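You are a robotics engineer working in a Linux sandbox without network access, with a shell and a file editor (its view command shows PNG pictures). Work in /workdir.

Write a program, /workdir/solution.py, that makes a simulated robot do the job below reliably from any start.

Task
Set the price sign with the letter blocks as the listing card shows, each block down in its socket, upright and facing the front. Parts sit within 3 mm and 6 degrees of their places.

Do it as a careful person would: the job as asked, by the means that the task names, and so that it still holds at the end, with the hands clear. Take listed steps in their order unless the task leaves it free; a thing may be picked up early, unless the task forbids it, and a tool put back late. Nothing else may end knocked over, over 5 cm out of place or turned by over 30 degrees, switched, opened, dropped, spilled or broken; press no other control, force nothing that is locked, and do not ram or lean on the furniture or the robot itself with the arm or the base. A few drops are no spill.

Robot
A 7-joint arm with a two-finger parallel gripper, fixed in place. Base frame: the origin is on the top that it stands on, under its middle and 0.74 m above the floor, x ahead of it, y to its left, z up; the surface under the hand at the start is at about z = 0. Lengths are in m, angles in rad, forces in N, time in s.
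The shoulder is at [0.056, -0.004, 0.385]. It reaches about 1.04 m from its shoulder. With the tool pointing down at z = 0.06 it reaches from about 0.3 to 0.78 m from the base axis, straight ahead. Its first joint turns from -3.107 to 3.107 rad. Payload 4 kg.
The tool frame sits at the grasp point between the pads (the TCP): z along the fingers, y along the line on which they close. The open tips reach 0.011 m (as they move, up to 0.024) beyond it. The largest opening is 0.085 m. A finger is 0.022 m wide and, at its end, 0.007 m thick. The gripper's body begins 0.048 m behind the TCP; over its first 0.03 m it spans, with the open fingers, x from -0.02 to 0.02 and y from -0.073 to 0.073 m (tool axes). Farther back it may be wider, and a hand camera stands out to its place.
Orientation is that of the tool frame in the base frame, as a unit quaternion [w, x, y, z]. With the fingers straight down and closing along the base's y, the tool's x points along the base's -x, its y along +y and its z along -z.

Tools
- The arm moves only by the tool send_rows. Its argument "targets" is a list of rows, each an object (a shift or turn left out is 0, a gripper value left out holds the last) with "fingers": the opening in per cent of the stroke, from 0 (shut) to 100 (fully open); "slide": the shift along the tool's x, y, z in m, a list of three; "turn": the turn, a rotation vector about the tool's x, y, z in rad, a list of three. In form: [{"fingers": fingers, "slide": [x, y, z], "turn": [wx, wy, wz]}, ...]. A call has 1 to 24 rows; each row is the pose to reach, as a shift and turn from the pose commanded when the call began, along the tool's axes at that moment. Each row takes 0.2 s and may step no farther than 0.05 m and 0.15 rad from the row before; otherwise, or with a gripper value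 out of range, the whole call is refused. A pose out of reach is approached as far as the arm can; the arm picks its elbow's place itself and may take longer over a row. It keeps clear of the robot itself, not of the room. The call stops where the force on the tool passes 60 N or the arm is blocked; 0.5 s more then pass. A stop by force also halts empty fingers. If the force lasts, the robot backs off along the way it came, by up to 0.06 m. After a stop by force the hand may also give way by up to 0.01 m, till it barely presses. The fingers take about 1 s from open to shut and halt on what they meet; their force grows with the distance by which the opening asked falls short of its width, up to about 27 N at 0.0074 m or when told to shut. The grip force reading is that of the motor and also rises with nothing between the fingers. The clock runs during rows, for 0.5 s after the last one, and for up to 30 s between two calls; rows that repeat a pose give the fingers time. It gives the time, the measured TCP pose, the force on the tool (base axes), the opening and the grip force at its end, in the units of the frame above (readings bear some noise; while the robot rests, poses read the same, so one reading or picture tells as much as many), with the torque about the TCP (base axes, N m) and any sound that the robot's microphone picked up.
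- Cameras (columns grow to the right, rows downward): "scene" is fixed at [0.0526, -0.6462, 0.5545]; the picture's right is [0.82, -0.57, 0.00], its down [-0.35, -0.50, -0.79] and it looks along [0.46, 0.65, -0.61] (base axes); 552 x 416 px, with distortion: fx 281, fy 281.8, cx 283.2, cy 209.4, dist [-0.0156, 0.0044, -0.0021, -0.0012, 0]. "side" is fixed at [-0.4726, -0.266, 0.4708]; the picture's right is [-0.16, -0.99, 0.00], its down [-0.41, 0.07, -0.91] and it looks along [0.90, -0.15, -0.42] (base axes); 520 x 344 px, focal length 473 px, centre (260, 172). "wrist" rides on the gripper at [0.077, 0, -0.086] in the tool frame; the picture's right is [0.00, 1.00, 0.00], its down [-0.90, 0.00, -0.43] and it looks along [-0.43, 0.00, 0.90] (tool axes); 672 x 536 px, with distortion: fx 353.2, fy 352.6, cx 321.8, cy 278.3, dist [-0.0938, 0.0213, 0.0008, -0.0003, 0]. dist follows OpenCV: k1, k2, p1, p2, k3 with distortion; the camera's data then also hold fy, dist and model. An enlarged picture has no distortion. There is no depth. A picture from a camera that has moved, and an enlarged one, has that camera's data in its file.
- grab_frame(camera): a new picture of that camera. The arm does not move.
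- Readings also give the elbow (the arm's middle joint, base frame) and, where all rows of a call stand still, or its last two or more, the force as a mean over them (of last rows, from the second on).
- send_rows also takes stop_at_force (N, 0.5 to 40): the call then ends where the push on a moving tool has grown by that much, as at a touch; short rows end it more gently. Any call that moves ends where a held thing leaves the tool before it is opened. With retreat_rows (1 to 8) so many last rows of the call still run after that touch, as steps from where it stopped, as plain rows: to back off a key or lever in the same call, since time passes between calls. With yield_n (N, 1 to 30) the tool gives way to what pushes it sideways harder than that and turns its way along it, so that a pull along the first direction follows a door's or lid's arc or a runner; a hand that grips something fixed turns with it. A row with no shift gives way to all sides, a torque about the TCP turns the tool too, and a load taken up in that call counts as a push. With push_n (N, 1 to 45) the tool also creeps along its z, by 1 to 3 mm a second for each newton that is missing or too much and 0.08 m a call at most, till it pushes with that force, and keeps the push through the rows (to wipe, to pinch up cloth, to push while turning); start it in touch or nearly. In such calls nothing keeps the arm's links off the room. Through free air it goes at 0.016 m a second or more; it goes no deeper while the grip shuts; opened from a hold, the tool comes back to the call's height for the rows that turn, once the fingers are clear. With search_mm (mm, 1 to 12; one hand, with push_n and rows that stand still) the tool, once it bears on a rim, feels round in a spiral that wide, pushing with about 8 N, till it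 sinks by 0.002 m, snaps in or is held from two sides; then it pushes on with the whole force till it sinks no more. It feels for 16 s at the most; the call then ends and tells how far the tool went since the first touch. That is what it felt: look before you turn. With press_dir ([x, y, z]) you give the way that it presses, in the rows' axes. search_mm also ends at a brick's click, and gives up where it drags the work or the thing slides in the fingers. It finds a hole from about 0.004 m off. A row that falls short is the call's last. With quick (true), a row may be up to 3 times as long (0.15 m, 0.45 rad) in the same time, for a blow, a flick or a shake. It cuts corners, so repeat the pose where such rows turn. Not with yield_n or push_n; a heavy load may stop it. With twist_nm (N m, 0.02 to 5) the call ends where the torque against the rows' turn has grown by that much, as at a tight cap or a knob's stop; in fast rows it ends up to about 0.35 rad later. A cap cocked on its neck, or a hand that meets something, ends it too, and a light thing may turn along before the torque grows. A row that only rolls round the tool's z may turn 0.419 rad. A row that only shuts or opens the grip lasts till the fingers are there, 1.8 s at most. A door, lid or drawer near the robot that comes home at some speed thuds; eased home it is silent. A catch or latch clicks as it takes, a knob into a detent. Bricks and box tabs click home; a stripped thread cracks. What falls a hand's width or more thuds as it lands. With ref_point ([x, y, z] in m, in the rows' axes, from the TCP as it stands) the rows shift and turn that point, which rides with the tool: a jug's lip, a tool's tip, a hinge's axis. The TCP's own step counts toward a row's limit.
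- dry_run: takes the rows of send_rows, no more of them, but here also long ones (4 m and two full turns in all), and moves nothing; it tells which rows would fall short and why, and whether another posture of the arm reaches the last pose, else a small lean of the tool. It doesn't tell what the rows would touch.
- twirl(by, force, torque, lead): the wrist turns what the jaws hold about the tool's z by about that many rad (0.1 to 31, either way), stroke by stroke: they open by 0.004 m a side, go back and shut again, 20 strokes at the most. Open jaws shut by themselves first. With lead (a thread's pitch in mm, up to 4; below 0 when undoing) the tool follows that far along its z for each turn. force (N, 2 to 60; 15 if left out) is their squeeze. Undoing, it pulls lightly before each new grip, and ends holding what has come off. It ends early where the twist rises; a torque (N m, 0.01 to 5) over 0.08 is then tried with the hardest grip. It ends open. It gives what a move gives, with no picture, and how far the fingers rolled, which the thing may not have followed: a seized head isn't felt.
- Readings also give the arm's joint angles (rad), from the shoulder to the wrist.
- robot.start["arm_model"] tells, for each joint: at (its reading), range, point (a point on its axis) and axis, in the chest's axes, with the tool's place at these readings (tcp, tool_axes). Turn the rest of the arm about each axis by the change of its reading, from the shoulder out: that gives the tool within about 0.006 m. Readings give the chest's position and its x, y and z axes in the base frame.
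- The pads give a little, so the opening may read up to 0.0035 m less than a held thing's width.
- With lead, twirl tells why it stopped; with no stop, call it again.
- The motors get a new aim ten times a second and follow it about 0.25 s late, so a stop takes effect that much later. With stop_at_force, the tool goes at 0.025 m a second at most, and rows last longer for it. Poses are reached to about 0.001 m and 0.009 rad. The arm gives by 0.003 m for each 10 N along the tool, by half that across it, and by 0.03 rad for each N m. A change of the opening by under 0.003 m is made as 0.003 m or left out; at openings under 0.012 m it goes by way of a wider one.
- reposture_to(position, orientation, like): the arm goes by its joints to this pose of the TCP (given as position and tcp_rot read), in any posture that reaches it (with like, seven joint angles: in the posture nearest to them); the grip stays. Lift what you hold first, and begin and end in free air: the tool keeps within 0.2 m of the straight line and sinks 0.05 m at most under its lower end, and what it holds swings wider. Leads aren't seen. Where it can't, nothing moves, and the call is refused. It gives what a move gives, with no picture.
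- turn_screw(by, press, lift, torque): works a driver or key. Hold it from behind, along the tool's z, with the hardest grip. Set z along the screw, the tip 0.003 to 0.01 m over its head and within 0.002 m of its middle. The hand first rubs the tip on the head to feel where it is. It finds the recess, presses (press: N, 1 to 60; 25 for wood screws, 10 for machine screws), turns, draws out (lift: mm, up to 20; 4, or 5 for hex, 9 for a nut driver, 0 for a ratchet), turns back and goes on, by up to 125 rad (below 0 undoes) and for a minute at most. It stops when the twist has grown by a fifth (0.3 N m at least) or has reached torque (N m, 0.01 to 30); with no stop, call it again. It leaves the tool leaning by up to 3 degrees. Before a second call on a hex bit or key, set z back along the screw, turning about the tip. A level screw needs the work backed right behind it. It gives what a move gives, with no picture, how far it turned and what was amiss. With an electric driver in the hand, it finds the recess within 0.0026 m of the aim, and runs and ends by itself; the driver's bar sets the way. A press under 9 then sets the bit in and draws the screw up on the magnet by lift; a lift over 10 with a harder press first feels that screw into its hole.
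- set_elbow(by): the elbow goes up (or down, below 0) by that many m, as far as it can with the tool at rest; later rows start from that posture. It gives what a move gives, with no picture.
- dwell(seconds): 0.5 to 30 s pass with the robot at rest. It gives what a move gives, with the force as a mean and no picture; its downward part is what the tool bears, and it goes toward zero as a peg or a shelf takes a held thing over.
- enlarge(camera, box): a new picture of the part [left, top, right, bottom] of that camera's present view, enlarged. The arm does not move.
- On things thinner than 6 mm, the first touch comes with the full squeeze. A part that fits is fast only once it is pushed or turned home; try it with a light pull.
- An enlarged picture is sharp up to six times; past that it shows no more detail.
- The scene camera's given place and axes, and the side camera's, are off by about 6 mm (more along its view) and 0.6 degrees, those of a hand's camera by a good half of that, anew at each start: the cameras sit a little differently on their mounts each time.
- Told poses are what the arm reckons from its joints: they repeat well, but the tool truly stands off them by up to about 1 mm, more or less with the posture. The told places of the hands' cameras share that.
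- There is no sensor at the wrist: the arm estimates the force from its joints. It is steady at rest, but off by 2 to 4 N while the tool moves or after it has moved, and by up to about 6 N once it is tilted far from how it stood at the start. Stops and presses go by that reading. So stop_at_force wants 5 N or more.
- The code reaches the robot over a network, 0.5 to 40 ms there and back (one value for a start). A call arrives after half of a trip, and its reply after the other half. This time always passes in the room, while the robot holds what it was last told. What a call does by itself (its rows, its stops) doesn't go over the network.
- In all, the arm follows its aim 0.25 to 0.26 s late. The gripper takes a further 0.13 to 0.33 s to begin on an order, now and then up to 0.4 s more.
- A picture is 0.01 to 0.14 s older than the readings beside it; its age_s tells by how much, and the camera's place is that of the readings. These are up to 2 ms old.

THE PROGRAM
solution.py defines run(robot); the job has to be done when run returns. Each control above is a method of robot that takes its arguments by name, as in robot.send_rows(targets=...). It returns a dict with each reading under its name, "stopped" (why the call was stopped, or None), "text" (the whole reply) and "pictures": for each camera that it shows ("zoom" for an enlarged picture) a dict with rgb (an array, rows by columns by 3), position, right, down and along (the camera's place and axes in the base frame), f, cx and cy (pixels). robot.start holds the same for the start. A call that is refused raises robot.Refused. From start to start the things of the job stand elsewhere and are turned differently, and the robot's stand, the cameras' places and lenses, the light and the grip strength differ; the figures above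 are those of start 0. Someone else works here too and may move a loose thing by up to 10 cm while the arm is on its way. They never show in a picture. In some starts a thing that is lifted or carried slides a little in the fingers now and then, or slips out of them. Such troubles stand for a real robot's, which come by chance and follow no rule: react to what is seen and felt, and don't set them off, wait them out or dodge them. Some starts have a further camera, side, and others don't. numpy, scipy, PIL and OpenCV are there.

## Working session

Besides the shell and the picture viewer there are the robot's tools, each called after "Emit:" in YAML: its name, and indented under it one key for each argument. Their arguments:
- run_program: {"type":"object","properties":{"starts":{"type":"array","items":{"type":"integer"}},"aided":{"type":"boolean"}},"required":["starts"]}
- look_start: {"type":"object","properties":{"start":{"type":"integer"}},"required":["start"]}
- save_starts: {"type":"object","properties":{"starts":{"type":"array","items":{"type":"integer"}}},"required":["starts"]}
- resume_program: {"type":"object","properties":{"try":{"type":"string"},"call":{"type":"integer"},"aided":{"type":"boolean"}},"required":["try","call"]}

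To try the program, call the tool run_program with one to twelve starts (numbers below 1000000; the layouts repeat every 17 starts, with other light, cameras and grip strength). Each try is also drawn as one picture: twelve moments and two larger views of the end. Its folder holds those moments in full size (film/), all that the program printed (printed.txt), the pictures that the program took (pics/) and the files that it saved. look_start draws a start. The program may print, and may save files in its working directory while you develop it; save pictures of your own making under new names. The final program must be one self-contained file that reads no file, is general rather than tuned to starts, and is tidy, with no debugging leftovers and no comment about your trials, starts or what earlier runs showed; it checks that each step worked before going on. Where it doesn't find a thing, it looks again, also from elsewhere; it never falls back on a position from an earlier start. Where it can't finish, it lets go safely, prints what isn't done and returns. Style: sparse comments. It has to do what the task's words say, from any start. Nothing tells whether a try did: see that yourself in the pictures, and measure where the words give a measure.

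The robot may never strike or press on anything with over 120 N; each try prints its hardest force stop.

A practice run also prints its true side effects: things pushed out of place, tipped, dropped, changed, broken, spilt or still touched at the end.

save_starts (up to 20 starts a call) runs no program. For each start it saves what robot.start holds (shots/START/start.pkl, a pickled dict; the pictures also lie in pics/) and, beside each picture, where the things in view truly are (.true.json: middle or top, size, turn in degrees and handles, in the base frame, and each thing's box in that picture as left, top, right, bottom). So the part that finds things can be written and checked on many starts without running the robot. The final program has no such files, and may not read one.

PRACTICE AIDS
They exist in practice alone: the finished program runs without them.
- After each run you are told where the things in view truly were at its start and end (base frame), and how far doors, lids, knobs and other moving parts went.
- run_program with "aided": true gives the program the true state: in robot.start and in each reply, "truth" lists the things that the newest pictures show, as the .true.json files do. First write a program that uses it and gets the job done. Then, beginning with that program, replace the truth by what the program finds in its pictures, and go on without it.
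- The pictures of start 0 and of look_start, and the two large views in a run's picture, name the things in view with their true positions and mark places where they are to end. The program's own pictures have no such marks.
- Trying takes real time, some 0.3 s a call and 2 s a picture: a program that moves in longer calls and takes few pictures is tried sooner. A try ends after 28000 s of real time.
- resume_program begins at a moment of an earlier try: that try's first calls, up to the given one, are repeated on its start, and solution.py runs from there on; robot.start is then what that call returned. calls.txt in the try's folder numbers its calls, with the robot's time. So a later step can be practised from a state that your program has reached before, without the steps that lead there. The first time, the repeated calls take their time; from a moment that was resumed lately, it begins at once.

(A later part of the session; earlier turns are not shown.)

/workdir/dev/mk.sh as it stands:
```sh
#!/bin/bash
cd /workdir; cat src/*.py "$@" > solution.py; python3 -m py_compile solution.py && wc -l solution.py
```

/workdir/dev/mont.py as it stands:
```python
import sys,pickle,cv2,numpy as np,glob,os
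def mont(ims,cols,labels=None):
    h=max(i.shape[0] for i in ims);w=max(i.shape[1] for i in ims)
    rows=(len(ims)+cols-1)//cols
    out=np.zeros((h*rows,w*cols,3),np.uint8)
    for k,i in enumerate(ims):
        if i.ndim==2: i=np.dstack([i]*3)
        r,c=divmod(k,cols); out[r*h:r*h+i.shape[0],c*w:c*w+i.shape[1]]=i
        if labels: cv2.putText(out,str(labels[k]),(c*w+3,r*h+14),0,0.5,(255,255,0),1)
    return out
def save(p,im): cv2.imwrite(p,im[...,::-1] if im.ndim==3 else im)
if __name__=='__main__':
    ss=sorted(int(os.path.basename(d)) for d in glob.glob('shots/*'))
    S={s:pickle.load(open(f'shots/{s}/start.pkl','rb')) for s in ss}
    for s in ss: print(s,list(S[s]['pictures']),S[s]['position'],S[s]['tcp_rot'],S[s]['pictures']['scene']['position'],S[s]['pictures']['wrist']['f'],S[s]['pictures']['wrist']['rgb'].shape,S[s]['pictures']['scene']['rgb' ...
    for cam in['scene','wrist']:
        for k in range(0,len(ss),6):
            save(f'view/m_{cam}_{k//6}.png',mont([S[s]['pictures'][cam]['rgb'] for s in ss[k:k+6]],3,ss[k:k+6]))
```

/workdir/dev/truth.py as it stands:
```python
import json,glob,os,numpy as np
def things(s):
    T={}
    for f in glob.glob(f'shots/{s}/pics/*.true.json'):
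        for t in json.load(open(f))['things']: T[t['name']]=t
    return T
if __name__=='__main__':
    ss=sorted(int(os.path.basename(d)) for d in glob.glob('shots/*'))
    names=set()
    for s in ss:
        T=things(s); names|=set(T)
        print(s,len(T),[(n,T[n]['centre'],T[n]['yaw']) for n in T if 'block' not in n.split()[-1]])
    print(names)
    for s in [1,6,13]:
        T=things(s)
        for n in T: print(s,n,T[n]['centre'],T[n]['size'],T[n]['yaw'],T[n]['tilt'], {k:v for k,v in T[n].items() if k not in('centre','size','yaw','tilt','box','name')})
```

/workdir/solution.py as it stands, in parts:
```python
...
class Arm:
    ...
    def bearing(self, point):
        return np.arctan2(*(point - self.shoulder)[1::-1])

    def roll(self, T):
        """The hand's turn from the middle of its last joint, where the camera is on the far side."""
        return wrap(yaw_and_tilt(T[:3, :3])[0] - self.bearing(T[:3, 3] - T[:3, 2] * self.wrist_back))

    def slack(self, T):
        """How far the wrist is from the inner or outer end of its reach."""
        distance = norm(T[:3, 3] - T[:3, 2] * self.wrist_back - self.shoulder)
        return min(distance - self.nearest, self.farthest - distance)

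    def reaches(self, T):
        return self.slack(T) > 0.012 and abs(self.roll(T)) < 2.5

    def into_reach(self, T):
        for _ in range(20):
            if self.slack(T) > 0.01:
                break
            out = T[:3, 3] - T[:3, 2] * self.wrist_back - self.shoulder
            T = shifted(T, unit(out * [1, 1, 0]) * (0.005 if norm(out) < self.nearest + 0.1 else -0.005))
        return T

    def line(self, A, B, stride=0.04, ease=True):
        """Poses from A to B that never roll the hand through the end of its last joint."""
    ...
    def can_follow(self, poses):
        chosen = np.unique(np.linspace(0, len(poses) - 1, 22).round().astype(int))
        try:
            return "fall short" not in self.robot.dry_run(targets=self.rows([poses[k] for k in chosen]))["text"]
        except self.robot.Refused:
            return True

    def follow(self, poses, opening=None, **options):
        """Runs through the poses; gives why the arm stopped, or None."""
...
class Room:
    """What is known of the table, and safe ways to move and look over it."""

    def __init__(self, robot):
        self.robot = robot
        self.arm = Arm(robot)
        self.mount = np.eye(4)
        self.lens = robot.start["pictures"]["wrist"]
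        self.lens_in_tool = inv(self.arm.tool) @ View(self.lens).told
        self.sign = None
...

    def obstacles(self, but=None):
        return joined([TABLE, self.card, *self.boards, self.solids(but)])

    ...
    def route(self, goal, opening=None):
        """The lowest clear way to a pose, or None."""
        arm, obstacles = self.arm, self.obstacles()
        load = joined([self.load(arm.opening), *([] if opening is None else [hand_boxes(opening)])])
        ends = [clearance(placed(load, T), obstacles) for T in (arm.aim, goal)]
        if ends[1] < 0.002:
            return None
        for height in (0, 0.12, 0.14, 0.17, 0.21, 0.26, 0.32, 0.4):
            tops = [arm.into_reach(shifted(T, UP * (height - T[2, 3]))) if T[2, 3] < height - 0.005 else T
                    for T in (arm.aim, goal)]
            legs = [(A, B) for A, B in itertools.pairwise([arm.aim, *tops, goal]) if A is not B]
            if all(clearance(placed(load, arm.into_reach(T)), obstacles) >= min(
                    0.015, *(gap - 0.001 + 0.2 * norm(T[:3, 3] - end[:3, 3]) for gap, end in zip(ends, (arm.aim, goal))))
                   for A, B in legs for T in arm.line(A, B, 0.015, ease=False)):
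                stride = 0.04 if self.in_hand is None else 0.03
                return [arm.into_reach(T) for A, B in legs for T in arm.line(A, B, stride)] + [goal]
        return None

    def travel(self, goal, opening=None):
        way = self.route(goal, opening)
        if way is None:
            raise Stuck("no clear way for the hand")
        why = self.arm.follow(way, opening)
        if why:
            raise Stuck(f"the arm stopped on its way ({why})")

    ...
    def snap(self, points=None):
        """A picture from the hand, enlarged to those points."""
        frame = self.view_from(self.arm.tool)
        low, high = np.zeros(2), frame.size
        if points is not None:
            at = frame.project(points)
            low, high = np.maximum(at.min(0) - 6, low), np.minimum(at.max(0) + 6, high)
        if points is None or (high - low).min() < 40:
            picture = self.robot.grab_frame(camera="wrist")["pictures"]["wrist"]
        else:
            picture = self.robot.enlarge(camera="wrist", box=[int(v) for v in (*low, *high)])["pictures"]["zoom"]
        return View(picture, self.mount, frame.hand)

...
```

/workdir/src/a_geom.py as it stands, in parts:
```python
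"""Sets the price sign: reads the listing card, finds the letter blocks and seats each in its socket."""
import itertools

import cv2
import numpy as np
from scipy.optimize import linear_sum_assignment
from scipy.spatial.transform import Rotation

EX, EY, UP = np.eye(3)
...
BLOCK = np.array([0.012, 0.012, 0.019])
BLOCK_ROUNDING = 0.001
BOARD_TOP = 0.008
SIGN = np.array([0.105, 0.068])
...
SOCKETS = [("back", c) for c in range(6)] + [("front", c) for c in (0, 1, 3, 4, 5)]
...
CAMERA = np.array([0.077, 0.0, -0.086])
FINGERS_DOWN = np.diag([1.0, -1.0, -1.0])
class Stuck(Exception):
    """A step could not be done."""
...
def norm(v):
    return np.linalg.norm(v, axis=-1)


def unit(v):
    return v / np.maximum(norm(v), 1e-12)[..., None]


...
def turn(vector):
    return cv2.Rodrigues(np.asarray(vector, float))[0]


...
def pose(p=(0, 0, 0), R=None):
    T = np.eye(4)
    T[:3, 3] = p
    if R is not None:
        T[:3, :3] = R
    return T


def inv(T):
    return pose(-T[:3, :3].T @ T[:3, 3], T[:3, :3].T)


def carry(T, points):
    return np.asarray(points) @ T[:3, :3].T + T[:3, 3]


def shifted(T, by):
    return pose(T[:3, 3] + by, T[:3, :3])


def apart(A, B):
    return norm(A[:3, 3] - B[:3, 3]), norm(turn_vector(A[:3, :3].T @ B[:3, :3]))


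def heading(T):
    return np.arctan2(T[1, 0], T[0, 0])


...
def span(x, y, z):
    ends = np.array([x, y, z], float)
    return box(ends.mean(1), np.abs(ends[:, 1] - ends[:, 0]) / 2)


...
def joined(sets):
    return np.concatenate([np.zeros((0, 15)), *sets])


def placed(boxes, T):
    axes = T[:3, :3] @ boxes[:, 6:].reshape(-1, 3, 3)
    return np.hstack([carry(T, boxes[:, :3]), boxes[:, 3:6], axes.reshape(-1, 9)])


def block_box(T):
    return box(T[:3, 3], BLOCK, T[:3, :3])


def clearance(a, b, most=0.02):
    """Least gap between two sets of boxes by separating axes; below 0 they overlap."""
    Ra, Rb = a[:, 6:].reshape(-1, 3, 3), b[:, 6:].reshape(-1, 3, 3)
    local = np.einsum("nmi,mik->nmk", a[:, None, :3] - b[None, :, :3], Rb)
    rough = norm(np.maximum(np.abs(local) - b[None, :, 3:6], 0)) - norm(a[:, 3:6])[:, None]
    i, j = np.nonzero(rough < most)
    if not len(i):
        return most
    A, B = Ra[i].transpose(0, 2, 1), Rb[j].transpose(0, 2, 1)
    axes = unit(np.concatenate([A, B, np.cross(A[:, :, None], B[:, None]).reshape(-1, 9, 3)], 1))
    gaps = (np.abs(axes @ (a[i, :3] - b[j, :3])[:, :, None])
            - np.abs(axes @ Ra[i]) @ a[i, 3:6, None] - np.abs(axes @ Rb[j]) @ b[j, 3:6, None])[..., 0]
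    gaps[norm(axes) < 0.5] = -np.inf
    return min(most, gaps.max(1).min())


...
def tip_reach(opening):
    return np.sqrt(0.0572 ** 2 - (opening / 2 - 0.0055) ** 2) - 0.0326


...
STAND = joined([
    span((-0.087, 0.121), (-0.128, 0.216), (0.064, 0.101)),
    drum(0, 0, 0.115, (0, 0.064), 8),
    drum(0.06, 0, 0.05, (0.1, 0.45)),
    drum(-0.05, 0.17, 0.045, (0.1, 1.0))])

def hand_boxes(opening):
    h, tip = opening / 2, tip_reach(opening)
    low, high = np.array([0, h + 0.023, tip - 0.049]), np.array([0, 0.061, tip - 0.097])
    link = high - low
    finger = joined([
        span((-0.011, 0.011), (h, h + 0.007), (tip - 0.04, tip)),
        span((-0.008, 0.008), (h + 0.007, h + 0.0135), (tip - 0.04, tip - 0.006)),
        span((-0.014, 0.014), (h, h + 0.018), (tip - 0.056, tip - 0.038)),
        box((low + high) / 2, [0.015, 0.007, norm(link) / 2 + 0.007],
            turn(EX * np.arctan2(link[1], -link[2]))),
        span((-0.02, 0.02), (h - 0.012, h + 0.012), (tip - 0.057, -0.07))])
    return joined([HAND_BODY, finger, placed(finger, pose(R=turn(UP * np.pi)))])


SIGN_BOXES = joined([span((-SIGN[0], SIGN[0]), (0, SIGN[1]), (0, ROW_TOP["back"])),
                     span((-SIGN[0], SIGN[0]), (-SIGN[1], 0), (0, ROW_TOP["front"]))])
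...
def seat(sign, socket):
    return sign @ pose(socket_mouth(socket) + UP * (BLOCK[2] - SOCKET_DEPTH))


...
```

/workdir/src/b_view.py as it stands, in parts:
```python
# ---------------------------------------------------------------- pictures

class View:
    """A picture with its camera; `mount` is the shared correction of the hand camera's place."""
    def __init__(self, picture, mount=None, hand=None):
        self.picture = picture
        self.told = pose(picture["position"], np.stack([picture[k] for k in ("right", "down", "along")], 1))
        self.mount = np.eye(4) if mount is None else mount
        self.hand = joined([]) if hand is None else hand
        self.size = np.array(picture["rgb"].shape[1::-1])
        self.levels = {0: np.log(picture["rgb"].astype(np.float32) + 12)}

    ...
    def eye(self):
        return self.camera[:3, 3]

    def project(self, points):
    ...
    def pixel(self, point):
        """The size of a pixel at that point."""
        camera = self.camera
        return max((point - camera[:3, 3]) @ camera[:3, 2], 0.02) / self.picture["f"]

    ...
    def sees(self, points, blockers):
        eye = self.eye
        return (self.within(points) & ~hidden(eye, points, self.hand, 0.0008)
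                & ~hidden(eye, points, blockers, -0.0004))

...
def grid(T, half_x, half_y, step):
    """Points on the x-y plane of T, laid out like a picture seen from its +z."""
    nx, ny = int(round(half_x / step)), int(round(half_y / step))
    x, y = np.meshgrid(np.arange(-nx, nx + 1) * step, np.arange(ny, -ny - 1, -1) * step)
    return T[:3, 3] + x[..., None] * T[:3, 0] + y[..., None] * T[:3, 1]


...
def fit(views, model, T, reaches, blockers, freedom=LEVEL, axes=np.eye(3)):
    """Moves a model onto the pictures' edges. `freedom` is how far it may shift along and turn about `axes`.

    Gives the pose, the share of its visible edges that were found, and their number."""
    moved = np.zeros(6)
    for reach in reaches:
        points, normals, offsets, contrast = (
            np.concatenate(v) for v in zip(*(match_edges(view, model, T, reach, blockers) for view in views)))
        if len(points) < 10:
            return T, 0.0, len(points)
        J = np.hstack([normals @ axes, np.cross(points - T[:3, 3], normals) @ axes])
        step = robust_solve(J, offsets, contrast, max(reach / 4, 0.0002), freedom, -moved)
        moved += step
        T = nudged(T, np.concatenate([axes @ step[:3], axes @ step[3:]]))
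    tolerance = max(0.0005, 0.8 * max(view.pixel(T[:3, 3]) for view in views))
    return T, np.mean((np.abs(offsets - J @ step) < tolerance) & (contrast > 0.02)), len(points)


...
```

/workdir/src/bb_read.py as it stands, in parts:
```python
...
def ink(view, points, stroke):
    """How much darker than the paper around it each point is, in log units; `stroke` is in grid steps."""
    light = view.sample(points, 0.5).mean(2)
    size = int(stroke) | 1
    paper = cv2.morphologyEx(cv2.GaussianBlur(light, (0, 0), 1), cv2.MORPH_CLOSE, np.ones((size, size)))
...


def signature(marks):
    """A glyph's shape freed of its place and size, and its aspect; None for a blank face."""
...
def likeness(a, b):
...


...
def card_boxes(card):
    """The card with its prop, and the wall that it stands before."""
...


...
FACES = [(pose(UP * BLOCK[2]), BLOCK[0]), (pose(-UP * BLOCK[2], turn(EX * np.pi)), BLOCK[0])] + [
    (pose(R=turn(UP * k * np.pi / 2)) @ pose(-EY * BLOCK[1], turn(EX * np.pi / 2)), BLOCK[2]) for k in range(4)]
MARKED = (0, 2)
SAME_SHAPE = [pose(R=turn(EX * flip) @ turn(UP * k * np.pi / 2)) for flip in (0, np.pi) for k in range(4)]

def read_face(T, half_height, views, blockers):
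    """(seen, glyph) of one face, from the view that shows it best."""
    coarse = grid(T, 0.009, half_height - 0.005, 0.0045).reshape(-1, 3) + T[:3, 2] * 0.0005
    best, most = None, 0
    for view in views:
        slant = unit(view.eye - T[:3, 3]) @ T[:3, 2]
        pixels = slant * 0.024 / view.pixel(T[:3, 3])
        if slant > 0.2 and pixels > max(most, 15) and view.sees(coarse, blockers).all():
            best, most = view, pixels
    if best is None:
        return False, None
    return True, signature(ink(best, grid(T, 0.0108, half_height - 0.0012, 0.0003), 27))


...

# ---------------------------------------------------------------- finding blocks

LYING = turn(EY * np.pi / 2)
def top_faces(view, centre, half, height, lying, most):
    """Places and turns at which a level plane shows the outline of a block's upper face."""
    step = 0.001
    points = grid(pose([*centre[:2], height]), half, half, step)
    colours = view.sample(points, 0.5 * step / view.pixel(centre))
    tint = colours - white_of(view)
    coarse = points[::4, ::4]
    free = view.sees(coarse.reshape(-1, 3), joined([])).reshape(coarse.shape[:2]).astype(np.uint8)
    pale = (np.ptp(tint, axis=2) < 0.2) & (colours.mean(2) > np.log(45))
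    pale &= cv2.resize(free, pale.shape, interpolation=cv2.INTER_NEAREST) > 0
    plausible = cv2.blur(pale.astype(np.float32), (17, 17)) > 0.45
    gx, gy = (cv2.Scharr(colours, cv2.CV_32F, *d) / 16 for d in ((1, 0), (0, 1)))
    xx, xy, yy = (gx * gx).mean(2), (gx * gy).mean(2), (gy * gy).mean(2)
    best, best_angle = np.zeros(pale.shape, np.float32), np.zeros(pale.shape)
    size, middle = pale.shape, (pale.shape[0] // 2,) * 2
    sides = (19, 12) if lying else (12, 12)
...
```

```bash
cd /workdir; python3 - <<'EOF'
import re
def sub(f,a,b):
    s=open(f).read(); assert s.count(a)==1,(f,a,s.count(a)); open(f,'w').write(s.replace(a,b))
sub('src/a_geom.py','import itertools\n','import functools\nimport itertools\nfrom collections import Counter, namedtuple\n')
sub('src/a_geom.py','from scipy.optimize import linear_sum_assignment\n','')
sub('src/a_geom.py','BLOCK_ROUNDING = 0.001\n','BLOCK_ROUNDING = 0.0012\n')
sub('src/a_geom.py','def hand_boxes(opening):','@functools.lru_cache(maxsize=64)\ndef hand_boxes(opening):')
sub('src/a_geom.py','''def heading(T):''','''def upright(T):
    return T[2, 2] > 0.99


def heading(T):''')
sub('src/a_geom.py','''def clearance(a, b, most=0.02):''','''def underside(T):
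    return T[2, 3] - np.abs(T[2, :3]) @ BLOCK


def clearance(a, b, most=0.02):''')
sub('src/a_geom.py','''SIGN_BOXES = joined(''','''NOTHING = joined([])
SIGN_BOXES = joined(''')
sub('src/b_view.py','max(0.0005, 0.8 * max(','max(0.0007, 1.2 * max(')
sub('src/b_view.py','self.hand = joined([]) if hand is None else hand','self.hand = NOTHING if hand is None else hand')
sub('src/bb_read.py','view.sees(coarse.reshape(-1, 3), joined([]))','view.sees(coarse.reshape(-1, 3), NOTHING)')
s=open('src/bb_read.py').read()
a=s.index('def read_face('); b=s.index('# ---------------------------------------------------------------- finding blocks')
s=s[:a]+'''def read_face(T, half_height, sights):
    """(seen, glyph) of one face, from the view that shows it best."""
    coarse = grid(T, 0.009, half_height - 0.005, 0.0045).reshape(-1, 3) + T[:3, 2] * 0.0005
    best, most = None, 15
    for view, blockers, drift in sights:
        at = drift @ T
        slant = unit(view.eye - at[:3, 3]) @ at[:3, 2]
        pixels = slant * 0.024 / view.pixel(at[:3, 3])
        if slant > 0.25 and pixels > most and view.sees(carry(drift, coarse), blockers).all():
            best, most = (view, at), pixels
    if best is None:
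        return False, None
    return True, signature(ink(best[0], grid(best[1], 0.0105, half_height - 0.0015, 0.0003), 27))


class Block:
    """A block's pose and how well its glyph matches each wanted one. Once `sure`, the pose has the glyph's axes."""

    def __init__(self, T):
        self.T = T
        self.sights = []
        self.scores = {}
        self.sure = False
        self.examined = False

    def shows(self, key):
        return self.scores.get(key, 0) > 0.92

    def read(self, view, blockers, glyphs):
        """Adds a view, and tries each way round that the block may lie."""
        self.sights = self.sights[-3:] + [(view, blockers, self.T)]
        sights = [(v, b, then @ inv(self.T)) for v, b, then in self.sights]
        options = []
        for S in SAME_SHAPE:
            faces = [read_face(self.T @ S @ F, half, sights) for F, half in FACES]
            if any(seen and (glyph is not None) != (k in MARKED) for k, (seen, glyph) in enumerate(faces)):
                continue
            shown = [(faces[k][1], weight) for k, weight in zip(MARKED, (2, 1)) if faces[k][0]]
            if shown:
                options.append((S, {key: np.average([likeness(glyph, g) for g, _ in shown], weights=[w for _, w in shown])
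                                    for key, glyph in glyphs.items()}))
        if not options:
            return
        S, self.scores = max(options, key=lambda o: max(o[1].values()))
        key = max(self.scores, key=self.scores.get)
        rival = max((scores[key] for other, scores in options if other is not S), default=0)
        self.sure = self.shows(key) and self.scores[key] - rival > 0.25
        self.T = self.T @ S
        self.sights = [(v, b, then @ S) for v, b, then in self.sights]


'''+s[b:]
open('src/bb_read.py','w').write(s)
EOF
cat > src/d_eyes.py <<'EOF'
# ---------------------------------------------------------------- the robot in its room

def corners(T, half):
    return carry(T, np.array(list(itertools.product((-1, 1), repeat=3))) * half)


TABLE = span((-2, 2), (-2, 2), (-0.2, 0))
GAZE = unit(np.array([-0.18, 0.0, 1.0]))


class Room:
    """What is known of the table, and safe ways to move and look over it."""

    def __init__(self, robot):
        self.robot = robot
        self.arm = Arm(robot)
        self.mount = np.eye(4)
        self.lens = robot.start["pictures"]["wrist"]
        self.lens_in_tool = inv(self.arm.tool) @ View(self.lens).told
        self.sign = None
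        self.card = NOTHING
        self.boards = NOTHING
        self.blocks = []
        self.held = None
        self.in_hand = None

    def solids(self, but=None):
        sign = NOTHING if self.sign is None else placed(SIGN_BOXES, self.sign)
        return joined([STAND, sign, *(block_box(b.T) for b in self.blocks if b is not but)])

    def obstacles(self, but=None):
        return joined([TABLE, self.card, self.boards, self.solids(but)])

    def load(self, opening=None):
        hand = hand_boxes(round(self.arm.opening if opening is None else opening, 3))
        return hand if self.held is None else joined([hand, block_box(self.in_hand)])

    def route(self, goal, opening=None):
        """The lowest clear way to a pose, or None."""
        arm, obstacles = self.arm, self.obstacles()
        load = self.load() if opening is None else joined([self.load(), self.load(opening)])
        ends = [(T, clearance(placed(load, T), obstacles)) for T in (arm.aim, goal)]

        def clear(T):
            least = min(gap - 0.001 + 0.2 * norm((T - end)[:2, 3]) for end, gap in ends)
            return clearance(placed(load, arm.into_reach(T)), obstacles) >= min(least, 0.012)

        if ends[1][1] < 0.001:
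            return None
        for height in (0, 0.12, 0.14, 0.17, 0.21, 0.26, 0.32, 0.4):
            tops = [arm.into_reach(shifted(T, UP * (height - T[2, 3]))) if T[2, 3] < height - 0.005 else T
                    for T in (arm.aim, goal)]
            legs = [(A, B) for A, B in itertools.pairwise([arm.aim, *tops, goal]) if A is not B]
            if all(clear(T) for A, B in legs for T in arm.line(A, B, 0.015, ease=False)):
                stride = 0.04 if self.held is None else 0.03
                return [arm.into_reach(T) for A, B in legs for T in arm.line(A, B, stride)] + [goal]
        return None

    def go(self, way, opening=None):
        why = self.arm.follow(way, opening)
        if why:
            raise Stuck(f"the arm stopped on its way ({why})")

    def travel(self, goal, opening=None):
        way = self.route(goal, opening)
        if way is None:
            raise Stuck("no clear way for the hand")
        self.go(way, opening)

    def view_from(self, tool):
        view = View(dict(self.lens, rgb=self.lens["rgb"][:1, :1]), self.mount, placed(self.load(), tool))
        view.told, view.size = tool @ self.lens_in_tool, np.array(self.lens["rgb"].shape[1::-1])
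        return view

    def snap(self, points=None):
        """A picture from the hand, enlarged to those points."""
        frame = self.view_from(self.arm.tool)
        low, high = np.zeros(2), frame.size
        if points is not None:
            at = frame.project(points)
            low, high = np.maximum(at.min(0) - 6, low), np.minimum(at.max(0) + 6, high)
        if points is None or (high - low).min() < 40:
            picture = self.robot.grab_frame(camera="wrist")["pictures"]["wrist"]
        else:
            picture = self.robot.enlarge(camera="wrist", box=[int(v) for v in (*low, *high)])["pictures"]["zoom"]
        return View(picture, self.mount, frame.hand)

    def go_look(self, target, distance, side=UP, yaw=None, must_see=None, but=None):
        """Takes the camera to where it sees the target from about that side. False if there is no such place."""
        arm, options = self.arm, []
        yaws = arm.bearing(target) + np.arange(-6, 7) * np.pi / 8 if yaw is None else yaw + np.array([0, -0.3, 0.3])
        for turned, lean, far in itertools.product(yaws, np.arange(-0.45, 0.95, 0.15), (1, 1.2, 1.5)):
            R = turn(UP * turned) @ turn(EY * lean) @ FINGERS_DOWN
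            T = pose(target - R @ (GAZE * distance * far + CAMERA), R)
            if arm.reaches(T) and arm.slack(T) > 0.02:
                cost = (3 * norm(-R @ GAZE - unit(side)) + 2 * (far - 1) + 0.3 * abs(lean)
                        + 0.15 * abs(arm.roll(T) - arm.roll(arm.aim)) + 0.1 * abs(arm.roll(T)))
                options.append((cost + (0 if yaw is None else abs(turned - yaw)), T))
        points = np.atleast_2d(target if must_see is None else must_see)
        obstacles, load = self.obstacles(), self.load()
        for _, T in sorted(options, key=lambda o: o[0]):
            if (clearance(placed(load, T), joined([obstacles, shifted_table(0.06)]), 0.04) > 0.03
                    and self.view_from(T).sees(points, self.solids(but)).all()):
                way = self.route(T)
                if way and arm.can_follow(way):
                    self.go(way + [T])
                    return True
        return False


EOF
python3 - <<'EOF'
s=open('/workdir/src/d_eyes.py').read()
s=s.replace('''        obstacles, load = self.obstacles(), self.load()
''','''        obstacles, load = joined([self.obstacles(), placed(TABLE, pose(UP * 0.05))]), self.load()
''').replace('joined([obstacles, shifted_table(0.06)])','obstacles')
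open('/workdir/src/d_eyes.py','w').write(s)
EOF
cat > src/e_plan.py <<'EOF'
# ---------------------------------------------------------------- choosing a grasp

HOVER = 0.065
CARRY = 0.085
MARGIN = 0.006
MOST_TILT = 1.15

Grasp = namedtuple("Grasp", "pose width cost")
Pass = namedtuple("Pass", "cost tool opening")
Plan = namedtuple("Plan", "cost block grasp pick lift target put socket")


def all_grasps():
    """Tool poses in a block's frame, leaning about the line on which the fingers close."""
    closings = [(turn(UP * k * np.pi / 2), 0.024, (0.01, 0.003, -0.008)) for k in range(4)]
    closings += [(turn(EX * k * np.pi / 2), 0.038, (0,)) for k in (-1, 1)]
    for (base, width, heights), lean in itertools.product(closings, np.arange(-24, 24) * np.pi / 24):
        R = base @ turn(EY * lean) @ FINGERS_DOWN
        for height, (depth, cost) in itertools.product(heights, ((0.008, 0), (0.004, 0.2), (0, 0.5))):
            yield Grasp(pose(UP * height + R[:, 2] * (depth - tip_reach(width)), R), width, cost + (width > 0.03))


GRASPS = list(all_grasps())
GRASP_WAYS = np.array([grasp.pose[:3, 2] for grasp in GRASPS])
GRASP_COSTS = np.array([grasp.cost for grasp in GRASPS])


def tilts(T):
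    return np.arccos(np.clip(-GRASP_WAYS @ T[2, :3], -1, 1))


def backed_off(tool, distance=HOVER):
    return shifted(tool, -tool[:3, 2] * distance)


def tightness(gap):
    return 3 * max(1 - gap / MARGIN, 0) ** 2 if gap > 0.001 else np.inf


def sweep_gap(boxes, tool, way, obstacles):
    steps = np.append(np.arange(0, norm(way), 0.012), norm(way))
    return clearance(joined(placed(boxes, shifted(tool, unit(way) * s)) for s in steps), obstacles, MARGIN)


def strain(arm, *tools):
    if not all(arm.reaches(T) for T in tools):
        return np.inf
    return max(30 * max(0.03 - arm.slack(T), 0) + 0.05 * arm.roll(T) ** 2 for T in tools)


def open_pass(arm, T, grasp, obstacles, plays):
    """The open hand's way to or from a block, along the fingers."""
    tool = T @ grasp.pose
    cost = strain(arm, tool, backed_off(tool, 0.04))
    if cost == np.inf:
        return Pass(cost, tool, 0)
    shut = clearance(placed(hand_boxes(grasp.width), tool), obstacles, MARGIN)
    options = []
    for k, play in enumerate(plays):
        gap = min(shut, sweep_gap(hand_boxes(grasp.width + play), tool, -tool[:3, 2] * HOVER, obstacles))
        options.append(Pass(cost + 0.3 * k + tightness(gap), tool, grasp.width + play))
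        if gap >= shut:
            break
    return min(options, key=lambda p: p.cost)


def loaded_way(arm, T, grasp, obstacles, straight):
    """The cost and the shift that take a gripped block up to the carrying height."""
    tool, rise = T @ grasp.pose, max(CARRY - underside(T), 0.02)
    touching = clearance(block_box(T), obstacles, MARGIN)
    options = []
    for k, slant in enumerate((0,) if straight else (0, 0.5, 1)):
        way = UP * (1 - slant) - tool[:3, 2] * slant
        way = way * rise / way[2]
        cost = strain(arm, shifted(tool, way)) + 0.05 * k
        if cost < np.inf and (slant == 0 or sweep_gap(block_box(T), pose(way / 4), way * 0.75, obstacles)
                              > min(touching + 0.004, 0.004)):
            cost += tightness(sweep_gap(hand_boxes(grasp.width), tool, way, obstacles))
            options.append((cost, way))
    return min(options, key=lambda o: o[0], default=(np.inf, None))


def best_plan(arm, block, targets, obstacles, sunk, socket=None, shunned=()):
    """The best way to take a block to one of the (pose, cost) targets, or None."""
    here = tilts(block.T)
    options = []
    for k, (target, extra) in enumerate(targets):
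        there = tilts(target)
        rough = GRASP_COSTS + here + 1.5 * there + extra
        options += [(rough[g], g, k) for g in np.nonzero((here < MOST_TILT) & (there < 0.95))[0]]

    @functools.cache
    def take(g):
        pick = open_pass(arm, block.T, GRASPS[g], obstacles, (0.016, 0.009))
        cost, way = loaded_way(arm, block.T, GRASPS[g], obstacles, sunk) if pick.cost < np.inf else (0, None)
        return pick.cost + cost, pick, way

    best = None
    for rough, g, k in sorted(options):
        if best and rough >= best.cost:
            break
        grasp, target = GRASPS[g], targets[k][0]
        if (socket and grasp.width > 0.03) or any(apart(block.T @ grasp.pose, T)[1] < 0.2 for T in shunned):
            continue
        cost, pick, lift = take(g)
        if rough + cost < (best.cost if best else np.inf):
            put = open_pass(arm, target, grasp, obstacles, (0.009,))
            if put.cost < np.inf:
                cost += rough + put.cost + loaded_way(arm, target, grasp, obstacles, True)[0]
                if cost < (best.cost if best else np.inf):
                    best = Plan(cost, block, grasp, pick, lift, target, put, socket)
    return best


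def resting_poses(spot, yaw):
    """Ways to set a block down on a spot, as (pose, quarter turns from upright)."""
    turns = [(np.eye(3), 0)] + [(turn(UP * k * np.pi / 2) @ LYING, 1) for k in range(0)]
    turns += [(LYING @ turn(UP * k * np.pi / 2), 1) for k in range(4)]
    for (R, rank), k in itertools.product(turns, range(8)):
        T = pose(spot, turn(UP * (yaw + k * np.pi / 4)) @ R)
        yield shifted(T, UP * (spot[2] - underside(T))), rank


EOF
sed -i 's/ + \[(turn(UP \* k \* np.pi \/ 2) @ LYING, 1) for k in range(0)\]//' src/e_plan.py
cat > dev/t_plan.py <<'EOF'
import sys,time; sys.path.insert(0,'dev'); sys.path.insert(0,'.')
from mont import *
from solution import *
from truth import things
NAMES=dict(zip(SOCKETS,['letter j','letter a','letter c','letter k','letter e','letter t','letter x','letter s','dollar sign','digit one','digit eight']))
TXT=dict(zip(SOCKETS,'JACKETXS$18'))
for s in sys.argv[1:]:
    class R: start=pickle.load(open(f'shots/{s}/start.pkl','rb'))
    room=Room(R); tr=things(s); P=lambda t:pose(t['centre'],turn(UP*np.radians(t['yaw'])))
    room.sign=sign=shifted(P(tr['price sign base']),-UP*.022)
    room.card=card_boxes(sign@pose([0,0.19,0]))
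    B={k[:-6]:Block(P(t)) for k,t in tr.items() if k.endswith('block')}; room.blocks=list(B.values())
    print('==',s)
    for sock,n in NAMES.items():
        if n not in B: continue
        out=[]
        for full in (0,1):
            t=time.time()
            ob=joined([room.obstacles(B[n])]+[block_box(seat(sign,o)) for o in SOCKETS if o!=sock and full])
            p=best_plan(room.arm,B[n],[(seat(sign,sock),0)],ob,False,sock)
            out.append('none %.1fs'%(time.time()-t) if p is None else 'c%.2f tilt %2.0f %s roll %4.0f>%4.0f g%.1f op%.0f %.1fs'%(p.cost,np.degrees(np.arccos(-p.pick.tool[2,2])),'row' if abs(p.grasp.pose[0,1])>.5 else 'f-b',np.degrees(room.arm.roll(p.pick.tool)),np.degrees(room.arm.roll(p.put.tool)),p.grasp.cost,p.pick.opening*1e3,time.time()-t))
        print(TXT[sock],' | '.join(out))
EOF
dev/mk.sh; python3 dev/t_plan.py 0 1 6
```

```text
1007 solution.py
== 0
J c1.05 tilt 23 f-b roll    8>   9 g0.0 op40 0.0s | c1.68 tilt 15 f-b roll   10>  10 g0.0 op40 0.2s
A c0.00 tilt  0 f-b roll    4>  11 g0.0 op40 0.0s | c0.00 tilt  0 f-b roll    4>  11 g0.0 op40 0.0s
C c0.25 tilt  0 f-b roll  -89>  10 g0.0 op40 0.1s | c0.25 tilt  0 f-b roll  -89>  10 g0.0 op40 0.1s
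K c0.33 tilt  8 f-b roll   -5>   9 g0.0 op40 0.0s | c0.35 tilt  8 f-b roll   -5>   9 g0.0 op40 0.0s
E none 0.1s | none 0.2s
T c0.01 tilt  0 f-b roll   11>   9 g0.0 op40 0.0s | c0.01 tilt  0 f-b roll   11>   9 g0.0 op40 0.0s
X c0.68 tilt  8 f-b roll    4>  25 g0.0 op40 0.0s | c0.68 tilt  8 f-b roll    4>  25 g0.0 op40 0.0s
S c1.82 tilt 30 f-b roll   -7>  15 g0.0 op40 0.1s | c1.84 tilt 30 f-b roll   -7>  15 g0.0 op40 0.1s
$ c0.66 tilt  8 row roll   18> 103 g0.0 op40 0.1s | c0.79 tilt  8 f-b roll  -61>  16 g0.0 op40 0.1s
1 c0.71 tilt  8 row roll   -1> 111 g0.0 op40 0.0s | none 0.3s
8 c0.34 tilt  0 f-b roll   10>  16 g0.0 op40 0.1s | c0.34 tilt  0 f-b roll   10>  16 g0.0 op40 0.2s
== 1
J c1.04 tilt 23 f-b roll   -3>   7 g0.0 op40 0.0s | c1.70 tilt 15 f-b roll   -4>   7 g0.0 op40 0.2s
A c0.00 tilt  0 f-b roll   -4>   8 g0.0 op40 0.0s | c0.00 tilt  0 f-b roll   -4>   8 g0.0 op40 0.0s
C c0.29 tilt  0 f-b roll  -97>   8 g0.0 op40 0.1s | c0.29 tilt  0 f-b roll  -97>   8 g0.0 op40 0.1s
K c0.34 tilt  8 f-b roll  -17>   7 g0.0 op40 0.0s | c0.36 tilt  8 f-b roll  -17>   7 g0.0 op40 0.0s
E c1.69 tilt 30 row roll    7>  77 g0.2 op40 0.0s | none 0.2s
T c0.00 tilt  0 f-b roll    3>   6 g0.0 op40 0.0s | c0.00 tilt  0 f-b roll    3>   6 g0.0 op40 0.0s
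X c0.68 tilt  8 f-b roll   -3>  23 g0.0 op40 0.2s | c0.68 tilt  8 f-b roll   -3>  23 g0.0 op40 0.3s
S c1.83 tilt 30 f-b roll  -19>  13 g0.0 op40 0.1s | c1.85 tilt 30 f-b roll  -19>  13 g0.0 op40 0.1s
$ c0.64 tilt  8 row roll    6> 101 g0.0 op40 0.0s | c1.84 tilt 15 f-b roll  -64>  13 g0.0 op40 0.6s
1 c0.70 tilt  8 row roll   -8> 110 g0.0 op40 0.2s | c1.74 tilt  8 f-b roll  -94>  14 g0.0 op40 0.5s
8 c0.34 tilt  0 f-b roll    2>  14 g0.0 op40 0.1s | c0.34 tilt  0 f-b roll    2>  14 g0.0 op40 0.2s
== 6
J c0.81 tilt 15 f-b roll   -3>  -7 g0.0 op40 0.0s | c1.44 tilt 15 f-b roll   -3>  -7 g0.0 op40 0.1s
A c0.00 tilt  0 f-b roll    4>  -8 g0.0 op40 0.0s | c0.00 tilt  0 f-b roll    4>  -8 g0.0 op40 0.0s
C c0.21 tilt  0 row roll   -0>  82 g0.0 op40 0.1s | c0.25 tilt  0 f-b roll  -90>  -8 g0.0 op40 0.1s
K c0.34 tilt  8 f-b roll  -17>  -7 g0.0 op40 0.1s | c0.35 tilt  8 f-b roll  -17>  -7 g0.0 op40 0.1s
E c1.64 tilt 30 row roll    6>  65 g0.2 op40 0.1s | none 0.2s
T c0.00 tilt  0 f-b roll   10>  -6 g0.0 op40 0.0s | c0.00 tilt  0 f-b roll   10>  -6 g0.0 op40 0.0s
X c0.66 tilt  8 f-b roll    3>   2 g0.0 op40 0.0s | c0.66 tilt  8 f-b roll    3>   2 g0.0 op40 0.0s
S c1.72 tilt 23 f-b roll  -21>   1 g0.0 op40 0.1s | c1.81 tilt 23 f-b roll  -21>   1 g0.0 op40 0.1s
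$ c0.55 tilt  8 row roll    6>  86 g0.0 op40 0.1s | c1.49 tilt 15 f-b roll  -65>   1 g0.0 op40 0.5s
1 c0.61 tilt  8 row roll   -2>  97 g0.0 op40 0.0s | none 0.3s
8 c0.34 tilt  0 f-b roll    9>   1 g0.0 op40 0.1s | c0.34 tilt  0 f-b roll    9>   1 g0.0 op40 0.2s
```

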